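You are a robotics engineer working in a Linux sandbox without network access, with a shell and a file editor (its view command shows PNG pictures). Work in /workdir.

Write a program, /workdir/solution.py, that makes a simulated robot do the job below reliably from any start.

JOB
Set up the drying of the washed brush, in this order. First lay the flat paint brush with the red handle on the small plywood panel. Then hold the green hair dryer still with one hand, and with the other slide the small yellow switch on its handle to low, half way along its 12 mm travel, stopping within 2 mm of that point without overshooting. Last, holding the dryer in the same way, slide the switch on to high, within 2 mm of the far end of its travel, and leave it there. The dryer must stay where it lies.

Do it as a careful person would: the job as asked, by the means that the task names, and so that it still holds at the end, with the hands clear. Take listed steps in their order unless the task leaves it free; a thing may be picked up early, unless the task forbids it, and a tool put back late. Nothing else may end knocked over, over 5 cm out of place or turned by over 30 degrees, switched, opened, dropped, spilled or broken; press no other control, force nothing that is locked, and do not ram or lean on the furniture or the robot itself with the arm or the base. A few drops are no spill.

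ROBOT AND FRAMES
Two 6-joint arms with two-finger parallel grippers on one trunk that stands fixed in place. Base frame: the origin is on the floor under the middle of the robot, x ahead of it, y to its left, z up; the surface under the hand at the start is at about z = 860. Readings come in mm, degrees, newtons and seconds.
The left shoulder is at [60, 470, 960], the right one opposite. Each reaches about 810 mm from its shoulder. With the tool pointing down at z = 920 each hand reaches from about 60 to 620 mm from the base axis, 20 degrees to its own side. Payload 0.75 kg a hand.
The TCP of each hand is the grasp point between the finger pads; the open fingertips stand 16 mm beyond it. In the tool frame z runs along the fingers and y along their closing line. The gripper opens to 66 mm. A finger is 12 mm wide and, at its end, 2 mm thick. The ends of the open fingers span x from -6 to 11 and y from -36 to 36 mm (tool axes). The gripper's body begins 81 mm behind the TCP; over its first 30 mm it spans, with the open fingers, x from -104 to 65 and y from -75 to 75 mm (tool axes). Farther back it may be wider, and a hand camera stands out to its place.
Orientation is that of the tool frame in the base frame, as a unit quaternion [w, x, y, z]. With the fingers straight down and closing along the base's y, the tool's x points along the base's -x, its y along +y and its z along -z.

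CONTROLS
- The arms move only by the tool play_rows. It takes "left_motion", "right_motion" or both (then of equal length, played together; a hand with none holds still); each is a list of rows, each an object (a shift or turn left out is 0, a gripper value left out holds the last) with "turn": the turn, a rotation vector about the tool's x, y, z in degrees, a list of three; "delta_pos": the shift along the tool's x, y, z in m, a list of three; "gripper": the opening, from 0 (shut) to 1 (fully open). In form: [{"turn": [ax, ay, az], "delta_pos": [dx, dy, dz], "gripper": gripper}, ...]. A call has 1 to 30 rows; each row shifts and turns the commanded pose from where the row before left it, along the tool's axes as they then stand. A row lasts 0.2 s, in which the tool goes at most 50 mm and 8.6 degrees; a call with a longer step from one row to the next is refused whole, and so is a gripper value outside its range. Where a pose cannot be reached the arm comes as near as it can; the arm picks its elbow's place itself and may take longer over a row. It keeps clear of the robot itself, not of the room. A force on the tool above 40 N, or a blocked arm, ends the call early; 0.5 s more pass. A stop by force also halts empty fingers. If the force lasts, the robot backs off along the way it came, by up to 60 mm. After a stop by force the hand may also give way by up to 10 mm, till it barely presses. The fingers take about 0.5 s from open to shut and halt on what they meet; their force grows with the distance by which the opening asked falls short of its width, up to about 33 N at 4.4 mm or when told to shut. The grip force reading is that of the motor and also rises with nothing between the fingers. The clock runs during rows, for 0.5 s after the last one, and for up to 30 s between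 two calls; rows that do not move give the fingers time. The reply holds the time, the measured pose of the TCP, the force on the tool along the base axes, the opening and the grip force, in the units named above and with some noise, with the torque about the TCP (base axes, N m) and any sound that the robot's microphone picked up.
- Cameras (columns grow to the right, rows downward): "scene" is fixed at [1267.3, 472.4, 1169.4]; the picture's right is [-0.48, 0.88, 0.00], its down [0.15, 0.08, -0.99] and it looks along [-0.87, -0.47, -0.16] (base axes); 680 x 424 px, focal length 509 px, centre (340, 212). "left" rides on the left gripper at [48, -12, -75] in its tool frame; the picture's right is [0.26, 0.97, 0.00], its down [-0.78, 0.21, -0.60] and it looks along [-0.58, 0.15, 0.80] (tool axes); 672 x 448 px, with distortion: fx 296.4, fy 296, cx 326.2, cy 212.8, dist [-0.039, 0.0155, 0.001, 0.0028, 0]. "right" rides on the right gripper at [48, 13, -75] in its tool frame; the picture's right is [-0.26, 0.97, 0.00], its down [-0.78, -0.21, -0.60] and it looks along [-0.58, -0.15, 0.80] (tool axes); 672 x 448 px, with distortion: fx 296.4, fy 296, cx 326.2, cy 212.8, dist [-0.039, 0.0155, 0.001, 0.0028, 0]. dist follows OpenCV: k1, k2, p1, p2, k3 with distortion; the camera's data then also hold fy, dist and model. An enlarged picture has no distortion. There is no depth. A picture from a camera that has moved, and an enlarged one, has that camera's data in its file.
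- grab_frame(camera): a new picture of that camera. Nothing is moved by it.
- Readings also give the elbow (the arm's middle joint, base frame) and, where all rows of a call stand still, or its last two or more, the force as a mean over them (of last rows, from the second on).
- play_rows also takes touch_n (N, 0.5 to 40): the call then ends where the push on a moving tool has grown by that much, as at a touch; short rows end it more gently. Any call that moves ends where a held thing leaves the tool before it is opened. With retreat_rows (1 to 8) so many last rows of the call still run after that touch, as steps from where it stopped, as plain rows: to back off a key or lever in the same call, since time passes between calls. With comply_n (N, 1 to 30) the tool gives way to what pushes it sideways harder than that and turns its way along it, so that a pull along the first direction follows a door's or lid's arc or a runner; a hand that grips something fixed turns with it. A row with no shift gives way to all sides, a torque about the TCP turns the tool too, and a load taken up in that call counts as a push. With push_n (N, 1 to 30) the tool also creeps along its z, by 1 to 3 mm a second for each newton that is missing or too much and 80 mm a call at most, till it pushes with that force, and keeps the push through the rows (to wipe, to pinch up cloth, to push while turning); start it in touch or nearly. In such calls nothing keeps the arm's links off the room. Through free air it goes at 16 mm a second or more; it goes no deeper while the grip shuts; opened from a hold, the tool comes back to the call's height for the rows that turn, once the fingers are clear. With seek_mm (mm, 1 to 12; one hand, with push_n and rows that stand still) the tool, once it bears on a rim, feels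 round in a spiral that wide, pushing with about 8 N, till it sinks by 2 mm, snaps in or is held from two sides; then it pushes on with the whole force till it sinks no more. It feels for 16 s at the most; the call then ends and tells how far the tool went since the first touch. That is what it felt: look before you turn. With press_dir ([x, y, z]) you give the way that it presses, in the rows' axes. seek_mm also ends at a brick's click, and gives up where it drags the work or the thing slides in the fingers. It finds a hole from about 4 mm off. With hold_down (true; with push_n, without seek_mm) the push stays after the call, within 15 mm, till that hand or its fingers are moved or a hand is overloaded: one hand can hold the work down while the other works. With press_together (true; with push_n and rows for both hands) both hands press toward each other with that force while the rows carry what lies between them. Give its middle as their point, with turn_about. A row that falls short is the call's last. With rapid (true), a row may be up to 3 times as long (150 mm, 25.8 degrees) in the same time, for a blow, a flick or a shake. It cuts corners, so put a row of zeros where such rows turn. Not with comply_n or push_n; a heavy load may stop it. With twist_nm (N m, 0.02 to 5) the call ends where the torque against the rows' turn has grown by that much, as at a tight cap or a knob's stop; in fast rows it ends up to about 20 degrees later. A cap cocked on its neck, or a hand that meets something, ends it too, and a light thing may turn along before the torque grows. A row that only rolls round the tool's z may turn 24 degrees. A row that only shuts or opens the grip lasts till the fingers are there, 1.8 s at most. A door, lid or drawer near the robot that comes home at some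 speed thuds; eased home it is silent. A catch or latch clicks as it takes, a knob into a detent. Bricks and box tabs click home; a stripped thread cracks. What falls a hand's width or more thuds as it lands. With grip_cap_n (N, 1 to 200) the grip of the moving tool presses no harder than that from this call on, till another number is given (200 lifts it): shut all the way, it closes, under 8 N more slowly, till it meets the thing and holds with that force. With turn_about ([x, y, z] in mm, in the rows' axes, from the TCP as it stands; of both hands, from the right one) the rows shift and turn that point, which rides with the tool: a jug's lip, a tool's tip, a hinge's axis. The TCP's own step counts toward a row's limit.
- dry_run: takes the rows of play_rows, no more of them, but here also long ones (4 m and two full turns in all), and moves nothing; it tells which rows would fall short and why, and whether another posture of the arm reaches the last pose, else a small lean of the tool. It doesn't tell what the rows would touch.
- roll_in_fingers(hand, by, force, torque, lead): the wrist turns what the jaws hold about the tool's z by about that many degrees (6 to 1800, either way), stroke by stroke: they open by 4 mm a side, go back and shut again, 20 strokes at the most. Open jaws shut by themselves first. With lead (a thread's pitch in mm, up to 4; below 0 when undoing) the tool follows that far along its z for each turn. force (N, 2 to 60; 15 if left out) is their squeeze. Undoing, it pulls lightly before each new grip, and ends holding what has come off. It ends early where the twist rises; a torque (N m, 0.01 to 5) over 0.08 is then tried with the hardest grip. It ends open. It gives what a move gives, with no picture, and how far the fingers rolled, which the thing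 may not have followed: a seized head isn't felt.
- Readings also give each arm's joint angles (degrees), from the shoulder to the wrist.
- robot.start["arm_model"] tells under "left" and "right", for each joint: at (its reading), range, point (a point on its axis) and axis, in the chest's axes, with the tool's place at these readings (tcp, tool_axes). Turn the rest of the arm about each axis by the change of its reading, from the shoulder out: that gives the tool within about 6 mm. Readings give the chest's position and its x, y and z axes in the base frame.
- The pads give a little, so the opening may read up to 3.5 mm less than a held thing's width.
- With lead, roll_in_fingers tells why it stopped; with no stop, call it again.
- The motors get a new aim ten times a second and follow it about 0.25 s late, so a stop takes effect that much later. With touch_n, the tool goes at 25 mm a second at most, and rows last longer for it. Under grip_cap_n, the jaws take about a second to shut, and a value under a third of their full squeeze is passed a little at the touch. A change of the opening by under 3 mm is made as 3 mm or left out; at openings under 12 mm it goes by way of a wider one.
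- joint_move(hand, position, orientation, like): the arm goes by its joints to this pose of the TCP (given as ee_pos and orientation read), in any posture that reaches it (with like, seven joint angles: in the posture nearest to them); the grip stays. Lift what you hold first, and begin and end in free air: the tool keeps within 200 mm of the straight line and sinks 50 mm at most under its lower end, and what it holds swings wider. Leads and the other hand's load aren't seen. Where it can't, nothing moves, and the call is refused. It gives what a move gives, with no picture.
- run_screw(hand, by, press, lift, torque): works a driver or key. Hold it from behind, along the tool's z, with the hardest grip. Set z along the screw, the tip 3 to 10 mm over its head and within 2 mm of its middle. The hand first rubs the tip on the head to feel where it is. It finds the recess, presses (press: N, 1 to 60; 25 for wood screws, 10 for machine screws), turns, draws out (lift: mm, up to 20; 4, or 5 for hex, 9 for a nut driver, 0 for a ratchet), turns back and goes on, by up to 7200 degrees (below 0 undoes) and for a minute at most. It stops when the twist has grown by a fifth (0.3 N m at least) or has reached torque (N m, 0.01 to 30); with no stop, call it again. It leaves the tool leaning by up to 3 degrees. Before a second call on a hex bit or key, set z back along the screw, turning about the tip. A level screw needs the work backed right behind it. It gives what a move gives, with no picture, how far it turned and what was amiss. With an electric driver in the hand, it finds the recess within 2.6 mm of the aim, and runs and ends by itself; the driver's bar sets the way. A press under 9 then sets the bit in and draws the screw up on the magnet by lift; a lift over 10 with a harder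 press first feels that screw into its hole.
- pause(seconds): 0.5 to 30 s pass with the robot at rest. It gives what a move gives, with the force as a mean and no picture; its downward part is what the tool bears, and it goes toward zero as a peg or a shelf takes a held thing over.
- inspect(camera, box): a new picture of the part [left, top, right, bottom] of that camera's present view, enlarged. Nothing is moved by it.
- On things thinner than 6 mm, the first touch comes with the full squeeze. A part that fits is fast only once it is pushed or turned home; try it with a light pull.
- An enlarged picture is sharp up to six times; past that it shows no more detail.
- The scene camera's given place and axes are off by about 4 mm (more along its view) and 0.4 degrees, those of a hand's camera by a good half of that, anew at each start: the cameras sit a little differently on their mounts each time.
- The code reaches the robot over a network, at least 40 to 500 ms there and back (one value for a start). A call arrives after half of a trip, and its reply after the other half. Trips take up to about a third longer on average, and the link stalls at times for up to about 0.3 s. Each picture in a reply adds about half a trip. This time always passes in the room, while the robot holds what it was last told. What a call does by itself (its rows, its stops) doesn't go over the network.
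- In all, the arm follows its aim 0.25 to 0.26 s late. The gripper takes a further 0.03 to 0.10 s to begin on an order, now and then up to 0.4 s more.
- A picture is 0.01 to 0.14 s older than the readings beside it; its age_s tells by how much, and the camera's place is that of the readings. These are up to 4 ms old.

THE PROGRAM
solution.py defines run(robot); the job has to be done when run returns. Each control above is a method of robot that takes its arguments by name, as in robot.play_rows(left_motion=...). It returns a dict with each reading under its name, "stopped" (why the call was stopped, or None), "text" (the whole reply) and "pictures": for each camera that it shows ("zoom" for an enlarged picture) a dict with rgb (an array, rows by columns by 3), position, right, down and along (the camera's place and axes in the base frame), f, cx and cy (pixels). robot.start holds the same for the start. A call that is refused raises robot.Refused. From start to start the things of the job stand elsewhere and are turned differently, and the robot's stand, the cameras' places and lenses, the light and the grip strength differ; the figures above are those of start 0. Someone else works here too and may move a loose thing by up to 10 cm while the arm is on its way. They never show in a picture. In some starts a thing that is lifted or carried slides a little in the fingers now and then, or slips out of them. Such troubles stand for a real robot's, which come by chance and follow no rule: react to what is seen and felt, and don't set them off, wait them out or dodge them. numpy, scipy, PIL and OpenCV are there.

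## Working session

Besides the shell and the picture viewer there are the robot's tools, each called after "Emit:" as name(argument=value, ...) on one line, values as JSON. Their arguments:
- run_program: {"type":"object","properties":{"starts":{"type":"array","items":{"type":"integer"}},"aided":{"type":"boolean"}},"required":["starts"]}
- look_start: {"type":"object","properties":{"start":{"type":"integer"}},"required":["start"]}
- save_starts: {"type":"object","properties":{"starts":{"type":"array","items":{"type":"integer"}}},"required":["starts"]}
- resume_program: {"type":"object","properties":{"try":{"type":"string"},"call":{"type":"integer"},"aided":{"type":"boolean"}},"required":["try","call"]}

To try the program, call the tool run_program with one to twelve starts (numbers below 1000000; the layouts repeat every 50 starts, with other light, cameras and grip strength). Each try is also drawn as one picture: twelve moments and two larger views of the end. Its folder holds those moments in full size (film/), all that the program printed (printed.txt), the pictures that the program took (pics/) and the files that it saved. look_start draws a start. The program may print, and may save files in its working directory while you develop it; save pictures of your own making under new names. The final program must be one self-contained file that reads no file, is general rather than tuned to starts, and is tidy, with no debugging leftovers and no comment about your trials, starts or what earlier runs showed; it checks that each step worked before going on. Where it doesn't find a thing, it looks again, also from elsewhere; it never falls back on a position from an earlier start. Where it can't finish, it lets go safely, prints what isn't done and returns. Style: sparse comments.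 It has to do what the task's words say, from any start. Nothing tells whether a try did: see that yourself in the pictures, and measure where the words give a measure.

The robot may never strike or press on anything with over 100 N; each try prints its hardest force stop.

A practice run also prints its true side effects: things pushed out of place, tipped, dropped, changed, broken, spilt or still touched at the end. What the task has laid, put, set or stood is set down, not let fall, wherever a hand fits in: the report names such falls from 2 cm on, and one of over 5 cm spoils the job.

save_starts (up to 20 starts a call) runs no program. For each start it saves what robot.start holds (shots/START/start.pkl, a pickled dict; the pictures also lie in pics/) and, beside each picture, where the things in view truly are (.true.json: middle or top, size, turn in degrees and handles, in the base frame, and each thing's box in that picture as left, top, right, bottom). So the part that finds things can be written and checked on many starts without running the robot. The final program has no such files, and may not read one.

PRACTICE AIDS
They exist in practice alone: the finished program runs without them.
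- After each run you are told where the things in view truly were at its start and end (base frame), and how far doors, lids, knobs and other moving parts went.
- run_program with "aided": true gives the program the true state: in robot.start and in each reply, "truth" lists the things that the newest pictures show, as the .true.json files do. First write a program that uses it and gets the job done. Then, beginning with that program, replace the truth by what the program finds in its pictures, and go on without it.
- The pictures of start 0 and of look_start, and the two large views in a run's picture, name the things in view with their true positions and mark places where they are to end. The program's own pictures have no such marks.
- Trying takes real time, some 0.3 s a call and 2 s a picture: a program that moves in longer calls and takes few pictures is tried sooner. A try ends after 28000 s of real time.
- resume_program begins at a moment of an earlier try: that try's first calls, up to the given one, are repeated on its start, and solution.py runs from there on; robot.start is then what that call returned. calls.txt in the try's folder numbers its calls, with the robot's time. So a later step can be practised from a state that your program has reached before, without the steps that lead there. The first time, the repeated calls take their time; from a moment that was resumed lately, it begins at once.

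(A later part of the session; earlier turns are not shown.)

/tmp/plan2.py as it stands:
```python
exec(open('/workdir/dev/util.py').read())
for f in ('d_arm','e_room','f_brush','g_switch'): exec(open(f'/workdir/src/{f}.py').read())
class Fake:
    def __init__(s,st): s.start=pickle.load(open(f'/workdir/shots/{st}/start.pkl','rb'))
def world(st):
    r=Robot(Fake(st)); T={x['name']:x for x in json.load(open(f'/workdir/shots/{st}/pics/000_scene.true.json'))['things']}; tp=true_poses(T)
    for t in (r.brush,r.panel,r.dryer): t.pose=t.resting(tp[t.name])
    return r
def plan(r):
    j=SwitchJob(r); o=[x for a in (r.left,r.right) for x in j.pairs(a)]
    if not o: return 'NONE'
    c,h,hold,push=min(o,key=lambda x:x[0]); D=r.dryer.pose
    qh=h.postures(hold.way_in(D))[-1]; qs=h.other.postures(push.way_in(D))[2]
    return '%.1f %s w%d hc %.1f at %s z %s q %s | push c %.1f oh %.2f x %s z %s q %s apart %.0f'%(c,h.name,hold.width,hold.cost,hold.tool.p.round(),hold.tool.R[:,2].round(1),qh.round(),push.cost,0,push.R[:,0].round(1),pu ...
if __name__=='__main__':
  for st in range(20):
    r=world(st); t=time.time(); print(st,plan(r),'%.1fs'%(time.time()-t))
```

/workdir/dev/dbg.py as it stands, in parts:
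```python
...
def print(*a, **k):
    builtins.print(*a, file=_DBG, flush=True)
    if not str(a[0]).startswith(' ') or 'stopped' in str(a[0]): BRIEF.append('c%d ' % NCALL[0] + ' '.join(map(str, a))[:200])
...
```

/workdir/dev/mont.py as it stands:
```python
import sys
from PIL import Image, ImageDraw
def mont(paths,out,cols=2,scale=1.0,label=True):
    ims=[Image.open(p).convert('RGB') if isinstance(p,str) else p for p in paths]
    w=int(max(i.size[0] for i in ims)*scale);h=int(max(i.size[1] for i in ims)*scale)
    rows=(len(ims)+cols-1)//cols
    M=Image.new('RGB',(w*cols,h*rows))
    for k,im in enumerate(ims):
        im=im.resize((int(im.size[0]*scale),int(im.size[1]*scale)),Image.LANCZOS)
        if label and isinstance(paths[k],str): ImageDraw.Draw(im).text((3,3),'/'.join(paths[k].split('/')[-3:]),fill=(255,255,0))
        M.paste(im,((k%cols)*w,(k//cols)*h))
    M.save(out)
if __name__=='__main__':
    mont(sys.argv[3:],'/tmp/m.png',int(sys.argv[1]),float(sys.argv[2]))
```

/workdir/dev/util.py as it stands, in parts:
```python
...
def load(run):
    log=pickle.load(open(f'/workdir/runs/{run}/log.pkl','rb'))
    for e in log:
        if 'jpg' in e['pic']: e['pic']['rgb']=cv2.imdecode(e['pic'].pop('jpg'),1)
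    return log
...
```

```bash
cd /workdir/runs; cat 016_start6/printed.txt | cut -c1-900; grep -n -A60 " plan " 016_start6/dbg.txt | cut -c1-250 | grep -v "^.* go c" | head -90; python3 -c "
import json;print([t for t in json.load(open('/workdir/shots/0/pics/000_scene.true.json'))['things'] if 'brush' in t['name'] or 'cord' in t['name']])"
```

```text
right handle | left ferrule | left ferrule | laid c133 [ 3.7 -0.6 16.5] | hold left 0/0 | c168 Switch: the dryer is not where the right hand saw it. | hold left 0/0 | c208 Switch: the dryer is not where the right hand saw it. | hold left 0/0 | c245 Switch: the dryer is not where the right hand saw it. | hold left 0/0 | s=0.1/0.0 | c349 Switch: the switch does not follow the finger. | hold left 0/0 | s=4.8/4.5 | s=0.2/0.0 | c489 Switch: the switch does not follow the finger. | c495 Stopped, as the switch could not be set. Not done: the switch to high.
89: plan c133-140 1.3s holder left w 0 cost 7.9 at [37.8 90.2 35.7] z [-0.5 -0.3 -0.8] push 5.1 x [ 0.2  0.9 -0.3] z [ 0.5 -0.3 -0.8]
91-  f027 c143 fit dryer [573.9 -51.3 905.4] 88.7 up [-0.2  7.5] err [ 4.8 -6.9  0.3 -0.2 -0.2 -1.3] {'yellow': (36, 1.0), 'plate': (63, 0.85), 'green': (109, 0.81)}
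92- settle c143-146 0.0s left miss [-1.1 -0.7 -1.1  0.4  0.2 -0.4] lag [1.2 2.2 5.9]
93-  f028 c147 fit dryer [573.5 -51.2 905.6] 88.6 up [-0.3  7.4] err [ 4.5 -6.8  0.4 -0.3 -0.2 -1.4] {'yellow': (48, 1.0), 'plate': (67, 0.84), 'green': (132, 0.99)}
94- jaws c147-148 0.0s left (0,) w 0.0 F 15.4
95- settle c148-150 0.0s left miss [ 0.7  0.5  0.  -0.3 -0.2 -0.1] lag [-0.3  1.3 -0.2]
96- lower c150-165 0.0s left True tip [495.8 -24.3 942.3] F [12.6, -10.5, 14.0]
97- take_hold c140-165 0.6s None
98- jaws c165-166 0.0s right (0,) w 0.0 F 17.2
100-  f029 c168 fit dryer [571.9 -47.8 903.6] 88.4 up [-1.5  9.1] err [ 1.9 -2.4 -1.6 -1.5  1.5 -1.6] {'yellow': (46, 1.0), 'plate': (46, 0.96), 'green': (21, 0.35)}
101-Switch: the dryer is not where the right hand saw it.
103- jaws c169-170 0.0s right (66.0,) w 65.9 F 0.1
105- jaws c172-173 0.0s left (66.0,) w 65.9 F 0.1
106-  f030 c174 find dryer [562.6 -37.8 908.6] 89.1 up [0.  7.8] err [-5.2  4.9  3.5  0.   0.1  0.1] {'plate': (6, 1.0), 'green': (149, 0.92)}
108-  f031 c176 find dryer [574.1 -48.6 905.8] 87.1 up [0.2 7.8] err [ 6.4 -6.   0.7  0.3  0.1 -1.9] {'yellow': (31, 1.0), 'plate': (60, 0.92), 'green': (196, 1.0)}
109- learn c176-176 0.0s right [ 0.  -0.2 -0.3 -0.7 -0.4 -0.2] lens [ 45.8  16.2 -74.5] True
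112-  f032 c179 find dryer [573.9 -49.3 904.6] 88.2 up [-0.2  7.6] err [ 6.1 -6.7 -0.5 -0.2 -0.  -0.8] {'yellow': (26, 1.0), 'plate': (42, 0.78), 'green': (201, 1.0)}
113- learn c179-179 0.0s left [ 0.4  0.8 -1.6 -2.  -0.3  2.2] lens [ 47.4 -11.7 -73.2] True
114: plan c173-179 1.7s holder left w 0 cost 7.9 at [37.8 90.3 35.7] z [-0.5 -0.3 -0.8] push 5.1 x [ 0.2  0.9 -0.3] z [ 0.5 -0.3 -0.8]
116-  f033 c181 fit dryer [572.6 -51.  904.9] 87.8 up [-0.7  7.9] err [ 4.8 -8.3 -0.2 -0.7  0.2 -1.3] {'yellow': (36, 1.0), 'plate': (68, 0.92), 'green': (109, 0.84)}
117- settle c181-185 0.0s left miss [-0.1  1.1 -0.8  0.3  0.3 -0.2] lag [1.8 1.1 7. ]
118-  f034 c186 fit dryer [572.3 -49.4 906.5] 87.6 up [-0.1  7.3] err [ 4.5 -6.7  1.4 -0.1 -0.4 -1.4] {'yellow': (48, 1.0), 'plate': (75, 0.94), 'green': (133, 1.0)}
119- jaws c186-187 0.0s left (0,) w 0.0 F 16.1
120- settle c187-189 0.0s left miss [ 1.6  0.8 -0.3 -0.1 -0.8  0.6] lag [-1.7 -0.1  1.7]
121- lower c189-205 0.0s left True tip [494.3 -21.8 943.5] F [11.3, -9.6, 13.2]
122- take_hold c179-205 0.6s None
123- jaws c205-206 0.0s right (0,) w 0.0 F 17.7
125-  f035 c208 fit dryer [570.3 -46.2 904.2] 87.8 up [-1.6  9.2] err [ 1.5 -2.5 -0.9 -1.6  1.5 -1.2] {'yellow': (46, 1.0), 'plate': (47, 0.98), 'green': (18, 0.31)}
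126-Switch: the dryer is not where the right hand saw it.
128- jaws c209-210 0.0s right (66.0,) w 65.9 F 0.1
130- jaws c212-213 0.0s left (66.0,) w 65.9 F 0.1
131-  f036 c214 find dryer [560.8 -35.7 908.4] 88.2 up [-0.1  7.7] err [-6.7  5.3  3.3 -0.1  0.   0.2] {'plate': (5, 0.83), 'green': (154, 0.96)}
133-  f037 c216 find dryer [573.  -47.1 905.9] 86.2 up [0.3 7.9] err [ 5.6 -6.2  0.8  0.3  0.2 -1.8] {'yellow': (31, 1.0), 'plate': (60, 0.94), 'green': (198, 1.0)}
134- learn c216-216 0.0s right [ 0.  -0.2 -0.3 -0.7 -0.4 -0.2] lens [ 45.8  16.2 -74.5] True
137-  f038 c219 find dryer [572.6 -46.9 904.8] 86.9 up [-0.3  7.4] err [ 5.1 -5.9 -0.4 -0.3 -0.3 -1.1] {'yellow': (26, 1.0), 'plate': (41, 0.76), 'green': (201, 1.0)}
138- learn c219-219 0.0s left [ 0.4  0.9 -1.8 -2.1 -0.1  2.6] lens [ 47.4 -11.7 -73.2] True
139: plan c213-219 1.7s holder left w 0 cost 7.9 at [37.7 90.5 35.7] z [-0.5 -0.3 -0.8] push 5.1 x [ 0.2  0.9 -0.3] z [ 0.5 -0.3 -0.8]
141-  f039 c221 fit dryer [570.6 -49.4 907.6] 86.6 up [-0.2  7.3] err [ 3.1 -8.5  2.4 -0.3 -0.4 -1.4] {'yellow': (36, 1.0), 'plate': (68, 0.91), 'green': (108, 0.82)}
142- settle c221-223 0.0s left miss [-1.2 -0.8 -1.7 -0.  -0.2 -0.3] lag [-0.1  2.9  2.6]
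143-  f040 c224 fit dryer [570.7 -48.6 906.6] 86.3 up [-0.2  7.4] err [ 3.2 -7.6  1.5 -0.2 -0.2 -1.7] {'yellow': (47, 1.0), 'plate': (75, 0.94), 'green': (131, 0.98)}
144- jaws c224-225 0.0s left (0,) w 0.0 F 16.0
145- settle c225-226 0.0s left miss [-0.3  0.6 -1.  -0.2  0.1 -0.2] lag [0.7 1.7 2.7]
146- lower c226-242 0.0s left True tip [493.5 -19.4 944.2] F [11.0, -7.8, 16.3]
147- take_hold c219-242 0.6s None
148- jaws c242-243 0.0s right (0,) w 0.0 F 16.2
150-  f041 c245 fit dryer [569.1 -44.1 903.9] 87.0 up [-1.4  9.1] err [ 1.6 -2.1 -1.2 -1.4  1.5 -1. ] {'yellow': (47, 1.0), 'plate': (43, 0.93), 'green': (23, 0.39)}
151-Switch: the dryer is not where the right hand saw it.
153- jaws c246-247 0.0s right (66.0,) w 65.9 F 0.1
155- jaws c249-250 0.0s left (66.0,) w 65.9 F 0.1
156-  f042 c251 find dryer [559.4 -33.6 908.9] 87.2 up [-0.   7.7] err [-4.7  4.7  3.8 -0.   0.   0.2] {'plate': (5, 0.83), 'green': (145, 0.91)}
158-  f043 c253 find dryer [570.5 -44.6 905.6] 85.2 up [0.2 7.8] err [ 6.3 -6.3  0.5  0.2  0.2 -1.8] {'yellow': (31, 1.0), 'plate': (61, 0.94), 'green': (197, 1.0)}
159- learn c253-253 0.0s right [ 0.  -0.2 -0.3 -0.7 -0.4 -0.1] lens [ 45.8  16.2 -74.5] True
162-  f044 c256 find dryer [570.7 -44.4 905.9] 85.7 up [-0.1  7.1] err [ 6.6 -6.2  0.8 -0.1 -0.5 -1.3] {'yellow': (26, 1.0), 'plate': (42, 0.78), 'green': (203, 1.0)}
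163- learn c256-256 0.0s left [ 0.4  0.9 -1.9 -2.2  0.2  2.7] lens [ 47.4 -11.7 -73.2] True
164: plan c250-256 1.6s holder left w 0 cost 7.7 at [21.7 90.6 36.2] z [-0.5 -0.3 -0.8] push 4.1 x [ 0.2  1.  -0.2] z [ 0.5 -0.2 -0.8]
166-  f045 c258 fit dryer [567.8 -47.3 905.7] 85.2 up [-0.7  7.3] err [ 3.6 -9.1  0.6 -0.7 -0.3 -1.8] {'yellow': (36, 1.0), 'plate': (67, 0.89), 'green': (135, 0.89)}
167- settle c258-262 0.0s left miss [-0.3  1.3 -0.2  0.3  0.4  0.1] lag [0.5 0.8 6.2]
168-  f046 c263 fit dryer [568.3 -46.  907. ] 85.3 up [-0.1  7.3] err [ 4.1 -7.8  1.9 -0.1 -0.4 -1.7] {'yellow': (48, 1.0), 'plate': (67, 0.96), 'green': (152, 0.99)}
169- jaws c263-264 0.0s left (0,) w 0.0 F 17.1
170- settle c264-266 0.0s left miss [0.7 0.9 0.6 0.3 0.  0.3] lag [-1.9 -0.7  1.8]
171- lower c266-281 0.0s left True tip [490.4 -31.5 944.1] F [9.9, -7.1, 14.7]
172- take_hold c256-281 0.6s None
173- jaws c281-282 0.0s right (0,) w 0.0 F 15.6
175-  f047 c284 fit dryer [567.9 -42.5 903.5] 85.5 up [-1.6  9.2] err [ 2.7 -2.3 -1.6 -1.4  1.6 -1.5] {'yellow': (46, 1.0), 'plate': (51, 0.94), 'green': (52, 0.79)}
176- watch c284-285 0.2s tip [-58.   11.5  81.8] s 0.03 true -0.0 off 11.4 dryer [548.0, -81.0, 891.0] 87.0 8
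177- settle c285-287 0.0s right miss [-0.3  1.2 -2.  -0.1  0.1  0. ] lag [ 0.5 -2.8  2. ]
178- watch c287-288 0.2s tip [-24.3  -3.3  36.9] s 0.01 true -0.0 off -3.3 dryer [548.0, -81.0, 891.0] 87.0 8
179- settle c288-304 0.0s right miss [-1.4  0.2  0.5  0.1  0.1  0.2] lag [  2.1  -2.3 -19.5]
180- watch c304-305 0.2s tip [ -7.2 -12.1  12.7] s 0.00 true 0.0 off -12.1 dryer [548.0, -81.0, 891.0] 87.0 8
181- settle c305-308 0.0s right miss [-0.2  0.  -0.2  0.   0.3  0. ] lag [ 1.  -0.8  3.8]
182- watch c308-309 0.2s tip [ -0.4 -13.9   3.1] s 0.05 true -0.0 off -13.9 dryer [548.0, -81.0, 891.0] 87.0 8
183- watch c312-313 0.2s tip [  2.1 -12.8   1. ] s 0.09 true 0.0 off -12.9 dryer [548.0, -81.0, 891.0] 87.0 8
184- watch c323-324 0.2s tip [  0.1 -10.7   4.8] s 0.03 true 0.0 off -10.8 dryer [548.0, -81.0, 891.0] 87.0 8
185- watch c325-326 0.2s tip [ -0.3 -10.6   1. ] s 0.13 true -0.0 off -10.7 dryer [548.0, -81.0, 891.0] 87.0 8
186- watch c328-329 0.2s tip [  0.4 -10.7   4.7] s 0.07 true -0.0 off -10.7 dryer [548.0, -81.0, 891.0] 87.0 8
187- watch c331-332 0.2s tip [  0.  -10.4   1. ] s 0.14 true -0.0 off -10.6 dryer [548.0, -81.0, 891.0] 87.0 8
188- watch c334-335 0.2s tip [  0.8 -10.6   5.1] s 0.03 true 0.0 off -10.7 dryer [548.0, -81.0, 891.0] 87.0 8
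189- watch c337-338 0.2s tip [  0.6 -10.5   1. ] s 0.14 true 0.0 off -10.7 dryer [548.0, -81.0, 891.0] 87.0 8
190- watch c339-340 0.2s tip [  1.  -11.2   4.6] s 0.03 true -0.0 off -11.2 dryer [548.0, -81.0, 891.0] 87.0 8
191- watch c342-343 0.2s tip [  0.7 -11.1   0.9] s 0.13 true -0.0 off -11.2 dryer [548.0, -81.0, 891.0] 87.0 8
192- watch c348-349 0.2s tip [  3.  -17.4   1.1] s 0.07 true 0.0 off -17.4 dryer [548.0, -81.0, 891.0] 87.0 8
193- back_off c346-349 0.2s None
194-Switch: the switch does not follow the finger.
196- jaws c351-352 0.0s right (66.0,) w 65.9 F 0.0
198- jaws c354-355 0.0s left (66.0,) w 65.9 F 0.0
199-  f062 c356 find dryer [554.5 -32.2 908.3] 84.8 up [-0.2  7.8] err [-6.1  4.7  3.1 -0.2  0.1 -0.2] {'plate': (5, 0.83), 'green': (150, 0.94)}
201-  f063 c358 find dryer [566.7 -43.8 905.7] 82.8 up [0.2 7.8] err [ 6.1 -6.9  0.6  0.3  0.1 -2.2] {'yellow': (31, 1.0), 'plate': (60, 0.92), 'green': (200, 1.0)}
202- learn c358-358 0.0s right [ 0.  -0.2 -0.3 -0.6 -0.4 -0.1] lens [ 45.8  16.2 -74.5] True
205-  f064 c361 find dryer [566.6 -43.2 905.5] 83.3 up [0.3 7.4] err [ 6.  -6.3  0.4  0.2 -0.3 -1.7] {'yellow': (27, 1.0), 'plate': (41, 0.76), 'green': (204, 1.0)}
206- learn c361-361 0.0s left [ 0.4  1.  -2.  -2.3  0.2  2.9] lens [ 47.4 -11.7 -73.2] True
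[{'name': 'paint brush', 'centre': [552.0, -397.0, 868.0], 'size': [220.0, 51.0, 17.0], 'yaw': -136.0, 'tilt': 0, 'foot_top_z': [860.0, 877.0], 'handles': [[598.0, -352.0, 868.0]], 'box': [125, 258, 155, 293]}]
```

View /workdir/runs/016_start6/film.png

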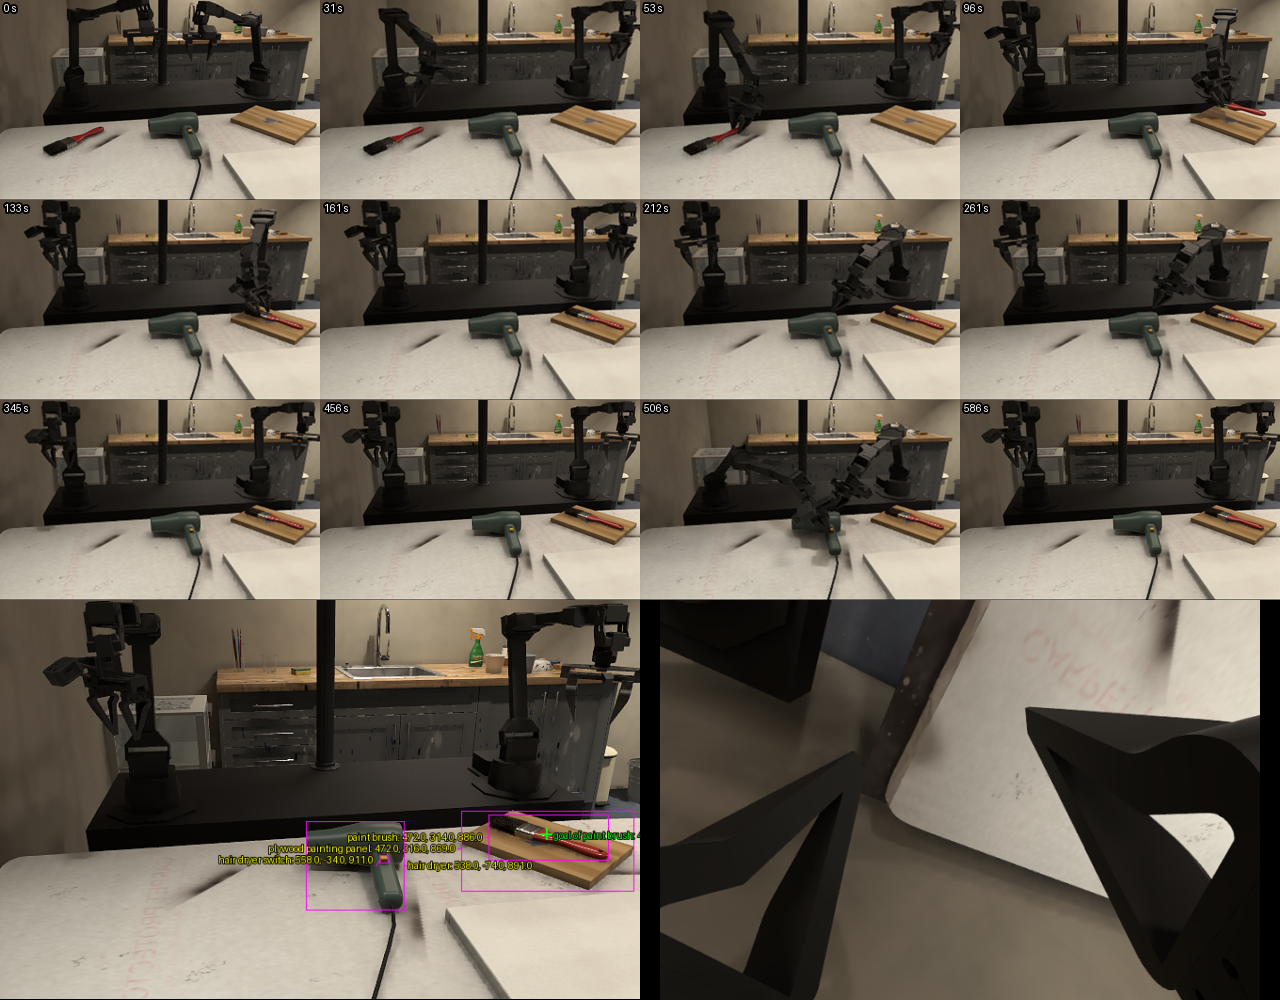

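```bash
cd /workdir/runs; sed -n 207,275p 016_start6/dbg.txt | cut -c1-170 | grep -v "^.* go c"; python3 ../dev/mont.py 2 1.0 016_start6/f029* 016_start6/f05[23]* 016_start6/f08[0-2]*; python3 /tmp/plan2.py 2>&1 | cut -c1-260
```

```text
 plan c355-361 1.4s holder left w 0 cost 7.7 at [21.5 91.1 36.1] z [-0.5 -0.3 -0.8] push 4.1 x [ 0.2  1.  -0.2] z [ 0.5 -0.2 -0.8]
  f065 c363 fit dryer [563.6 -47.3 906.5] 82.5 up [-0.3  7.5] err [  3.  -10.4   1.4  -0.4  -0.1  -2.5] {'yellow': (36, 1.0), 'plate': (69, 0.92), 'green': (136, 0.9)}
 settle c363-366 0.0s left miss [ 0.5  0.7 -2.4  0.2  0.1  0. ] lag [0.1 3.9 2.8]
  f066 c367 fit dryer [564.3 -45.7 907.4] 82.6 up [0.1 7.4] err [ 3.7 -8.9  2.2  0.  -0.3 -2.4] {'yellow': (48, 1.0), 'plate': (72, 0.95), 'green': (156, 1.0)}
 jaws c367-368 0.0s left (0,) w 0.0 F 16.8
 settle c368-370 0.0s left miss [0.8 1.1 0.  0.1 0.1 0.2] lag [-0.6 -0.6  3.9]
 lower c370-385 0.0s left True tip [487.5 -27.1 944.5] F [12.4, -9.9, 15.2]
 take_hold c361-385 0.5s None
 jaws c385-386 0.0s right (0,) w 0.0 F 17.1
  f067 c388 fit dryer [564.3 -40.8 903.7] 83.3 up [-1.3  9.3] err [ 2.7 -1.9 -1.4 -1.2  1.8 -1.7] {'yellow': (46, 1.0), 'plate': (48, 0.96), 'green': (43, 0.68)}
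 watch c388-389 0.2s tip [-59.6  10.3  80.6] s 0.03 true -0.0 off 10.2 dryer [543.0, -79.0, 891.0] 85.0 8
 settle c389-392 0.0s right miss [-0.8 -0.1  0.2 -0.1  0.4  0.1] lag [ 1.2 -2.3  2.3]
 watch c392-393 0.2s tip [-22.6  -4.5  34.9] s 0.04 true -0.0 off -4.6 dryer [543.0, -79.0, 891.0] 85.0 8
 settle c393-396 0.0s right miss [-0.6  0.3 -1.8 -0.1  0.2  0.1] lag [ 1.7 -1.5  4.9]
 watch c396-397 0.2s tip [ -7.  -11.   14.7] s 0.03 true -0.0 off -11.1 dryer [543.0, -79.0, 891.0] 85.0 8
 settle c397-399 0.0s right miss [ 0.  -0.5 -0.5 -0.3  0.4  0.3] lag [-0.3 -1.9  2.1]
 watch c399-400 0.2s tip [  0.2 -13.5   3.8] s 0.08 true 0.0 off -13.6 dryer [543.0, -79.0, 891.0] 85.0 8
 watch c409-410 0.2s tip [ 2.4 -9.3  1.8] s 0.13 true 0.0 off -9.5 dryer [543.0, -79.0, 891.0] 85.0 8
 watch c412-413 0.2s tip [ 1.6 -8.5  2.1] s 0.54 true 0.4 off -9.1 dryer [543.0, -79.0, 891.0] 85.0 8
 watch c414-415 0.2s tip [ 1.7 -8.8  2.7] s 0.24 true 0.1 off -9.1 dryer [543.0, -79.0, 891.0] 85.0 8
 watch c417-418 0.2s tip [ 0.8 -7.7  1.9] s 0.98 true 0.8 off -8.7 dryer [543.0, -79.0, 891.0] 85.0 8
 watch c420-421 0.2s tip [ 1.3 -8.1  7.2] s 0.22 true 0.1 off -8.3 dryer [543.0, -79.0, 891.0] 85.0 8
 watch c422-423 0.2s tip [ 1. -8.  4.] s 0.24 true 0.1 off -8.3 dryer [543.0, -79.0, 891.0] 85.0 8
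 watch c424-425 0.2s tip [ 0.8 -8.6  1.6] s 0.28 true 0.2 off -8.9 dryer [543.0, -79.0, 891.0] 85.0 8
 watch c428-429 0.2s tip [ 1.6 -8.1  5.2] s 0.26 true 0.1 off -8.4 dryer [543.0, -79.0, 891.0] 85.0 8
 watch c430-431 0.2s tip [ 1.8 -8.1  5.4] s 0.22 true 0.1 off -8.3 dryer [543.0, -79.0, 891.0] 85.0 8
 watch c434-435 0.2s tip [ 1.8 -8.1  3.4] s 0.36 true 0.2 off -8.5 dryer [543.0, -79.0, 891.0] 85.0 8
 watch c436-437 0.2s tip [ 1.2 -6.6  5.8] s 0.22 true 0.0 off -6.8 dryer [543.0, -79.0, 891.0] 85.0 8
 watch c438-439 0.2s tip [ 1.4 -7.2  4.5] s 0.20 true 0.0 off -7.4 dryer [543.0, -79.0, 891.0] 85.0 8
 watch c441-442 0.2s tip [ 1.6 -7.5  3.8] s 0.53 true 0.4 off -8.1 dryer [543.0, -79.0, 891.0] 85.0 8
 watch c443-444 0.2s tip [ 1.6 -6.6  3.6] s 1.54 true 1.3 off -8.1 dryer [543.0, -79.0, 891.0] 85.0 8
 watch c445-446 0.2s tip [ 1.7 -6.4  3.5] s 1.77 true 1.5 off -8.2 dryer [543.0, -79.0, 891.0] 85.0 8
 watch c447-448 0.2s tip [ 1.6 -4.2  3.3] s 3.94 true 3.7 off -8.1 dryer [543.0, -79.0, 891.0] 85.0 8
 watch c449-450 0.2s tip [ 1.5 -3.6  3. ] s 4.65 true 4.4 off -8.3 dryer [543.0, -79.0, 891.0] 85.0 8
 watch c452-453 0.2s tip [-0.8 -6.8  0.4] s 4.76 true 4.5 off -11.5 dryer [543.0, -79.0, 891.0] 85.0 8
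 back_off c450-453 0.2s None
 watch c460-461 0.2s tip [-0.4 -4.9  5. ] s 4.63 true 4.4 off -9.5 dryer [543.0, -79.0, 891.0] 85.0 8
 watch c464-465 0.2s tip [-0.2 -4.9  0.5] s 4.58 true 4.3 off -9.5 dryer [543.0, -79.0, 891.0] 85.0 8
 watch c468-469 0.2s tip [ 0.  -5.2  5.1] s 4.49 true 4.3 off -9.7 dryer [543.0, -79.0, 891.0] 85.0 8
 watch c471-472 0.2s tip [-0.2 -5.1  0.4] s 4.47 true 4.2 off -9.6 dryer [543.0, -79.0, 891.0] 85.0 8
 watch c474-475 0.2s tip [ 0.2 -5.3  5.2] s 4.38 true 4.1 off -9.6 dryer [543.0, -79.0, 891.0] 85.0 8
 watch c476-477 0.2s tip [-0.6 -4.7  0.5] s 4.36 true 4.1 off -9.0 dryer [543.0, -79.0, 891.0] 85.0 8
 watch c480-481 0.2s tip [ 0.6 -5.3  4.8] s 4.20 true 4.0 off -9.5 dryer [543.0, -79.0, 891.0] 85.0 8
 watch c482-483 0.2s tip [ 0.1 -5.2  0.6] s 4.19 true 3.9 off -9.4 dryer [543.0, -79.0, 891.0] 85.0 8
 watch c485-486 0.2s tip [ 0.2 -5.2  3.7] s 3.81 true 3.9 off -9.0 dryer [543.0, -79.0, 891.0] 85.0 8
   [sound] 488 ['heard: click']
 watch c488-489 0.2s tip [ 1.6 -8.3  4.2] s 0.23 true 0.0 off -8.5 dryer [543.0, -79.0, 891.0] 85.0 8
 back_off c486-489 0.2s None
Switch: the switch does not follow the finger.
 jaws c491-492 0.0s right (66.0,) w 65.9 F 0.1
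 jaws c494-495 0.0s left (66.0,) w 65.9 F 0.1
Stopped, as the switch could not be set. Not done: the switch to high.
0 6.1 right w54 hc 1.0 at [-109.   79.  -10.] z [-0.2 -0.  -1. ] q [41. 37. 66. -9. 68.  3.] | push c 5.1 oh 0.00 x [0.9 0.5 0.1] z [-0.1  0.4 -0.9] q [ -69.   45.   54.   22.   54. -150.] apart 48 3.0s
1 18.8 left w0 hc 15.5 at [-128.   74.   23.] z [ 0.7  0.6 -0.4] q [-46.  66.  30.  -0.   8.   0.] | push c 0.0 oh 0.00 x [ 0.   1.  -0.1] z [ 0.  -0.1 -1. ] q [  29.   30.   73.   -3.   73. -150.] apart 59 0.5s
2 2.5 left w54 hc 0.4 at [-112.   80.  -14.] z [ 0.5 -0.2 -0.8] q [ -45.   38.   74.  -28.   35. -147.] | push c 0.0 oh 0.00 x [ 0.   1.  -0.1] z [ 0.  -0.1 -1. ] q [  45.   25.   82.  -10.   71. -161.] apart 74 2.7s
3 2.0 left w54 hc 0.0 at [-112.   79.  -14.] z [ 0.5 -0.  -0.9] q [-66.  56.  41.  31.  56. 139.] | push c 0.0 oh 0.00 x [ 0.   1.  -0.1] z [ 0.  -0.1 -1. ] q [ 32.  13. 100.  -7.  59. 160.] apart 69 2.0s
4 6.8 left w38 hc 1.1 at [ -0. -77. -14.] z [ 0.   0.6 -0.8] q [-69.  31.  94.  66.  26.  82.] | push c 2.7 oh 0.00 x [ 0.   1.  -0.2] z [-0.5 -0.1 -0.8] q [  49.   21.   91.    9.   45. -107.] apart 39 3.7s
5 13.7 left w0 hc 9.4 at [25. 90. 30.] z [-0.8 -0.5 -0.3] q [-56.  62.  34.  -1.  17. -89.] | push c 2.7 oh 0.00 x [ 0.   1.  -0.2] z [ 0.5 -0.1 -0.8] q [16. 47. 48. 32. 75.  9.] apart 64 0.2s
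6 13.0 left w0 hc 7.9 at [38. 90. 36.] z [-0.6 -0.3 -0.8] q [ -43.   40.   56.  -21.   55. -141.] | push c 5.1 oh 0.00 x [ 0.2  0.9 -0.3] z [ 0.5 -0.3 -0.8] q [33. 52. 41. 22. 58. 36.] apart 54 0.4s
7 2.0 left w54 hc 0.0 at [-112.   79.  -14.] z [ 0.5 -0.  -0.9] q [-64.  36.  79.  43.  49. 113.] | push c 0.0 oh 0.00 x [ 0.   1.  -0.1] z [ 0.  -0.1 -1. ] q [ 42.  31.  72.  -5.  69. 153.] apart 69 2.5s
8 3.3 left w54 hc 0.0 at [-112.   79.  -14.] z [ 0.5 -0.  -0.9] q [-54.  31.  88.  43.  38. 122.] | push c 1.3 oh 0.00 x [-0.3  1.   0. ] z [ 0.1  0.1 -1. ] q [ 44.  42.  55. -11.  66. 145.] apart 69 2.3s
9 6.8 left w38 hc 1.1 at [ -0. -77. -14.] z [ 0.   0.6 -0.8] q [-67.  59.  41.  41.  47. 110.] | push c 2.7 oh 0.00 x [ 0.   1.  -0.2] z [-0.5 -0.1 -0.8] q [  32.   22.   89.   20.   53. -138.] apart 39 1.1s
10 2.6 left w54 hc 0.2 at [-112.   79.  -15.] z [ 0.6 -0.  -0.8] q [-57.  50.  51.  41.  65. 115.] | push c 2.0 oh 0.00 x [-0.2  1.  -0. ] z [ 0.4  0.1 -0.9] q [ 37.  48.  46.  -8.  61. 119.] apart 57 1.4s
11 2.4 left w54 hc 0.4 at [-112.   80.  -14.] z [ 0.5 -0.2 -0.8] q [-65.  41.  63.  32.  75.  74.] | push c 2.0 oh 0.00 x [-0.2  1.  -0. ] z [ 0.4  0.1 -0.9] q [42. 50. 42.  7. 62. 87.] apart 58 1.4s
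12 5.4 right w54 hc 1.4 at [-109.   80.  -11.] z [-0.2 -0.3 -1. ] q [27. 37. 64. -0. 66. 38.] | push c 4.0 oh 0.00 x [0.4 0.9 0. ] z [-0.5  0.3 -0.8] q [ -55.   49.   49.   10.   43. -118.] apart 87 1.4s
13 7.3 left w38 hc 1.1 at [ -0. -77. -14.] z [ 0.   0.6 -0.8] q [-63.  31.  93.  47.  12. 126.] | push c 2.7 oh 0.00 x [ 0.   1.  -0.2] z [-0.5 -0.1 -0.8] q [ 51.  14. 105.  -9.  30. -71.] apart 39 3.1s
14 1.4 left w54 hc 0.4 at [-112.   78.  -14.] z [ 0.5  0.2 -0.8] q [-43.  51.  48. -28.  54. -90.] | push c 0.0 oh 0.00 x [ 0.   1.  -0.1] z [ 0.  -0.1 -1. ] q [ 54.  27.  78.  -5.  74. -99.] apart 54 3.6s
15 5.3 left w54 hc 1.9 at [-110.   83.  -12.] z [ 0.  -0.7 -0.7] q [-67.  52.  44.  25.  55.  46.] | push c 1.2 oh 0.00 x [ 0.   1.  -0.1] z [ 0.4 -0.  -0.9] q [34. 40. 59. 16. 61. 62.] apart 57 1.4s
16 0.7 left w54 hc 0.2 at [-112.   79.  -15.] z [ 0.6 -0.  -0.8] q [-59.  36.  76.  26.  31. 154.] | push c 0.4 oh 0.00 x [-0.3  1.  -0.1] z [ 0.  -0.1 -1. ] q [ 37.  18.  92.   0.  65. 160.] apart 93 1.8s
17 2.8 left w54 hc 0.2 at [-111.   79.  -13.] z [ 0.3 -0.  -0.9] q [-55.  28.  89.  26.  42. 144.] | push c 0.4 oh 0.00 x [-0.3  1.  -0.1] z [ 0.  -0.1 -1. ] q [ 47.  36.  62.  -8.  75. 158.] apart 63 2.8s
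18 3.1 left w54 hc 0.2 at [-111.   79.  -13.] z [ 0.3 -0.  -0.9] q [ -35.   35.   77.  -24.   47. -113.] | push c 0.8 oh 0.00 x [ 0.   1.  -0.1] z [-0.3 -0.1 -1. ] q [  52.   36.   62.    1.   72. -131.] apart 84 3.5s
19 3.5 right w54 hc 0.8 at [-110.   79.  -11.] z [ 0. -0. -1.] q [38. 37. 64. -7. 83. 32.] | push c 2.7 oh 0.00 x [0.5 0.9 0. ] z [-0.3  0.2 -0.9] q [ -65.   43.   54.   11.   61. -138.] apart 57 3.2s
```

View /tmp/m.png

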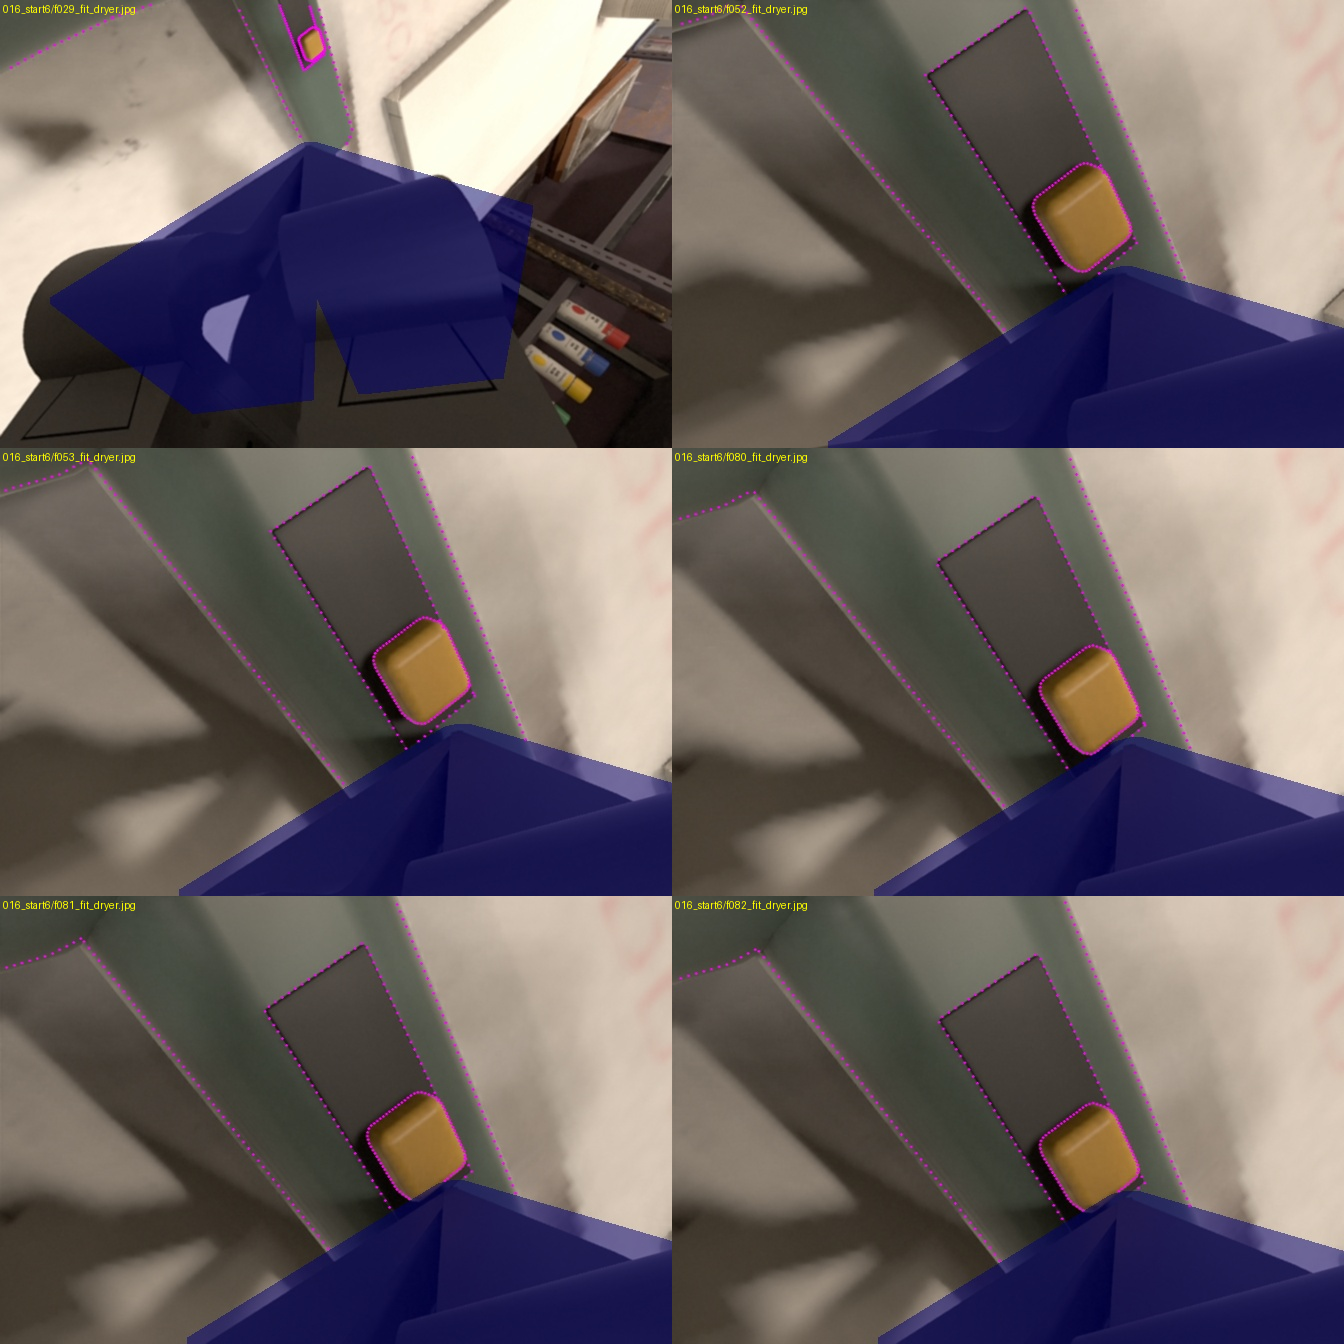

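```bash
cd /workdir/runs; for r in 012_start0 013_start2 014_start0 014_start2 014_start4 015_start0 015_start2 015_start4 016_start7 016_start5 016_start9; do f=$r/dbg.txt; [ -f $f ] || f=$r/printed.txt; echo "== $r"; grep -E "watch|back_off|sound" $f | python3 -c "
import sys,re
o=[]
for l in sys.stdin:
    m=re.search(r'tip \[\s*(\S+)\s+(\S+)\s+(\S+?)\s*\].* true (\S+) off (\S+)',l)
    if m:
        if float(m[3])<9 and float(m[4])>0.5: o.append('%s(%s,z%s)'%(m[4],m[5],m[3]))
    elif 'back_off' in l: o.append('|B|')
    elif 'sound' in l: o.append('CLICK')
print(' '.join(o)[:1500])"; done; sed -n 1,5p 016_start6/calls.txt; grep -n -E "^(48[0-9]|45[0-4])" 016_start6/calls.txt | cut -c1-220
```

```text
== 012_start0

== 013_start2
|B| CLICK |B|
== 014_start0
|B| CLICK CLICK CLICK |B| CLICK CLICK |B| CLICK CLICK |B| |B| CLICK |B| CLICK
== 014_start2
|B| CLICK |B|
== 014_start4
|B| |B| CLICK |B|
== 015_start0
1.5(-6.5,z3.) 1.8(-6.5,z2.9) 1.8(-6.5,z3.1) 2.9(-6.6,z4.6) 3.5(-6.6,z4.7) 3.6(-6.6,z3.6) 3.5(-6.6,z3.3) 5.4(-6.6,z4.2) 5.4(-10.2,z1.5) |B| 5.4(-8.6,z2.6) 5.8(-6.6,z4.3) 7.1(-6.7,z4.7) 7.1(-7.6,z2.7) 7.1(-7.3,z1.7) 7.2(-6.6,z3.9) CLICK 11.9(-9.3,z5.4) 12.0(-13.3,z2.6) |B|
== 015_start2
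1.8(-6.7,z3.) 2.7(-6.7,z3.) 3.4(-6.6,z3.2) 5.1(-6.6,z3.3) 5.1(-9.3,z2.8) |B| 5.1(-8.4,z2.8) 5.1(-6.9,z2.9) 6.1(-6.6,z3.) 7.2(-6.6,z3.) CLICK 12.0(-9.9,z3.) 12.0(-14.9,z2.4) |B|
== 015_start4
0.6(-6.6,z4.1) 0.6(-6.9,z3.4) 0.9(-6.9,z3.2) 1.7(-6.9,z3.2) 3.7(-6.9,z2.9) 4.4(-7.0,z2.8) 5.7(-11.5,z2.1) |B| 5.7(-10.0,z2.2) 5.7(-8.7,z3.1) 5.7(-8.0,z3.5) 5.7(-6.7,z3.6) 6.6(-6.7,z3.6) 7.6(-6.7,z3.5) CLICK 11.9(-9.8,z3.5) 12.0(-14.1,z4.5) |B|
== 016_start7
0.6(-6.5,z3.2) 0.6(-6.5,z3.3) 0.8(-6.5,z3.2) 2.5(-6.7,z2.) 2.8(-6.8,z1.6) 3.6(-6.4,z3.2) 6.3(-6.8,z0.9) 6.3(-11.5,z1.2) |B| 6.3(-9.1,z5.1) 6.3(-9.7,z1.8) 6.3(-8.4,z3.2) 6.3(-7.0,z4.3) 11.9(-9.7,z4.7) 12.0(-13.8,z1.9) |B|
== 016_start5

== 016_start9

1 0.3 s grab_frame
2 2.7 s play_rows
3 2.8 s grab_frame
4 4.5 s play_rows
5 4.6 s grab_frame
450:450 538.2 s inspect
451:451 539.4 s play_rows
452:452 542.5 s pause
453:453 542.6 s inspect
454:454 543.6 s play_rows
480:480 561.7 s play_rows
481:481 561.8 s inspect
482:482 562.8 s play_rows
483:483 562.9 s inspect
484:484 563.9 s play_rows
485:485 564.7 s play_rows
486:486 564.7 s inspect
487:487 565.8 s play_rows
488:488 568.8 s pause
489:489 568.9 s inspect
```

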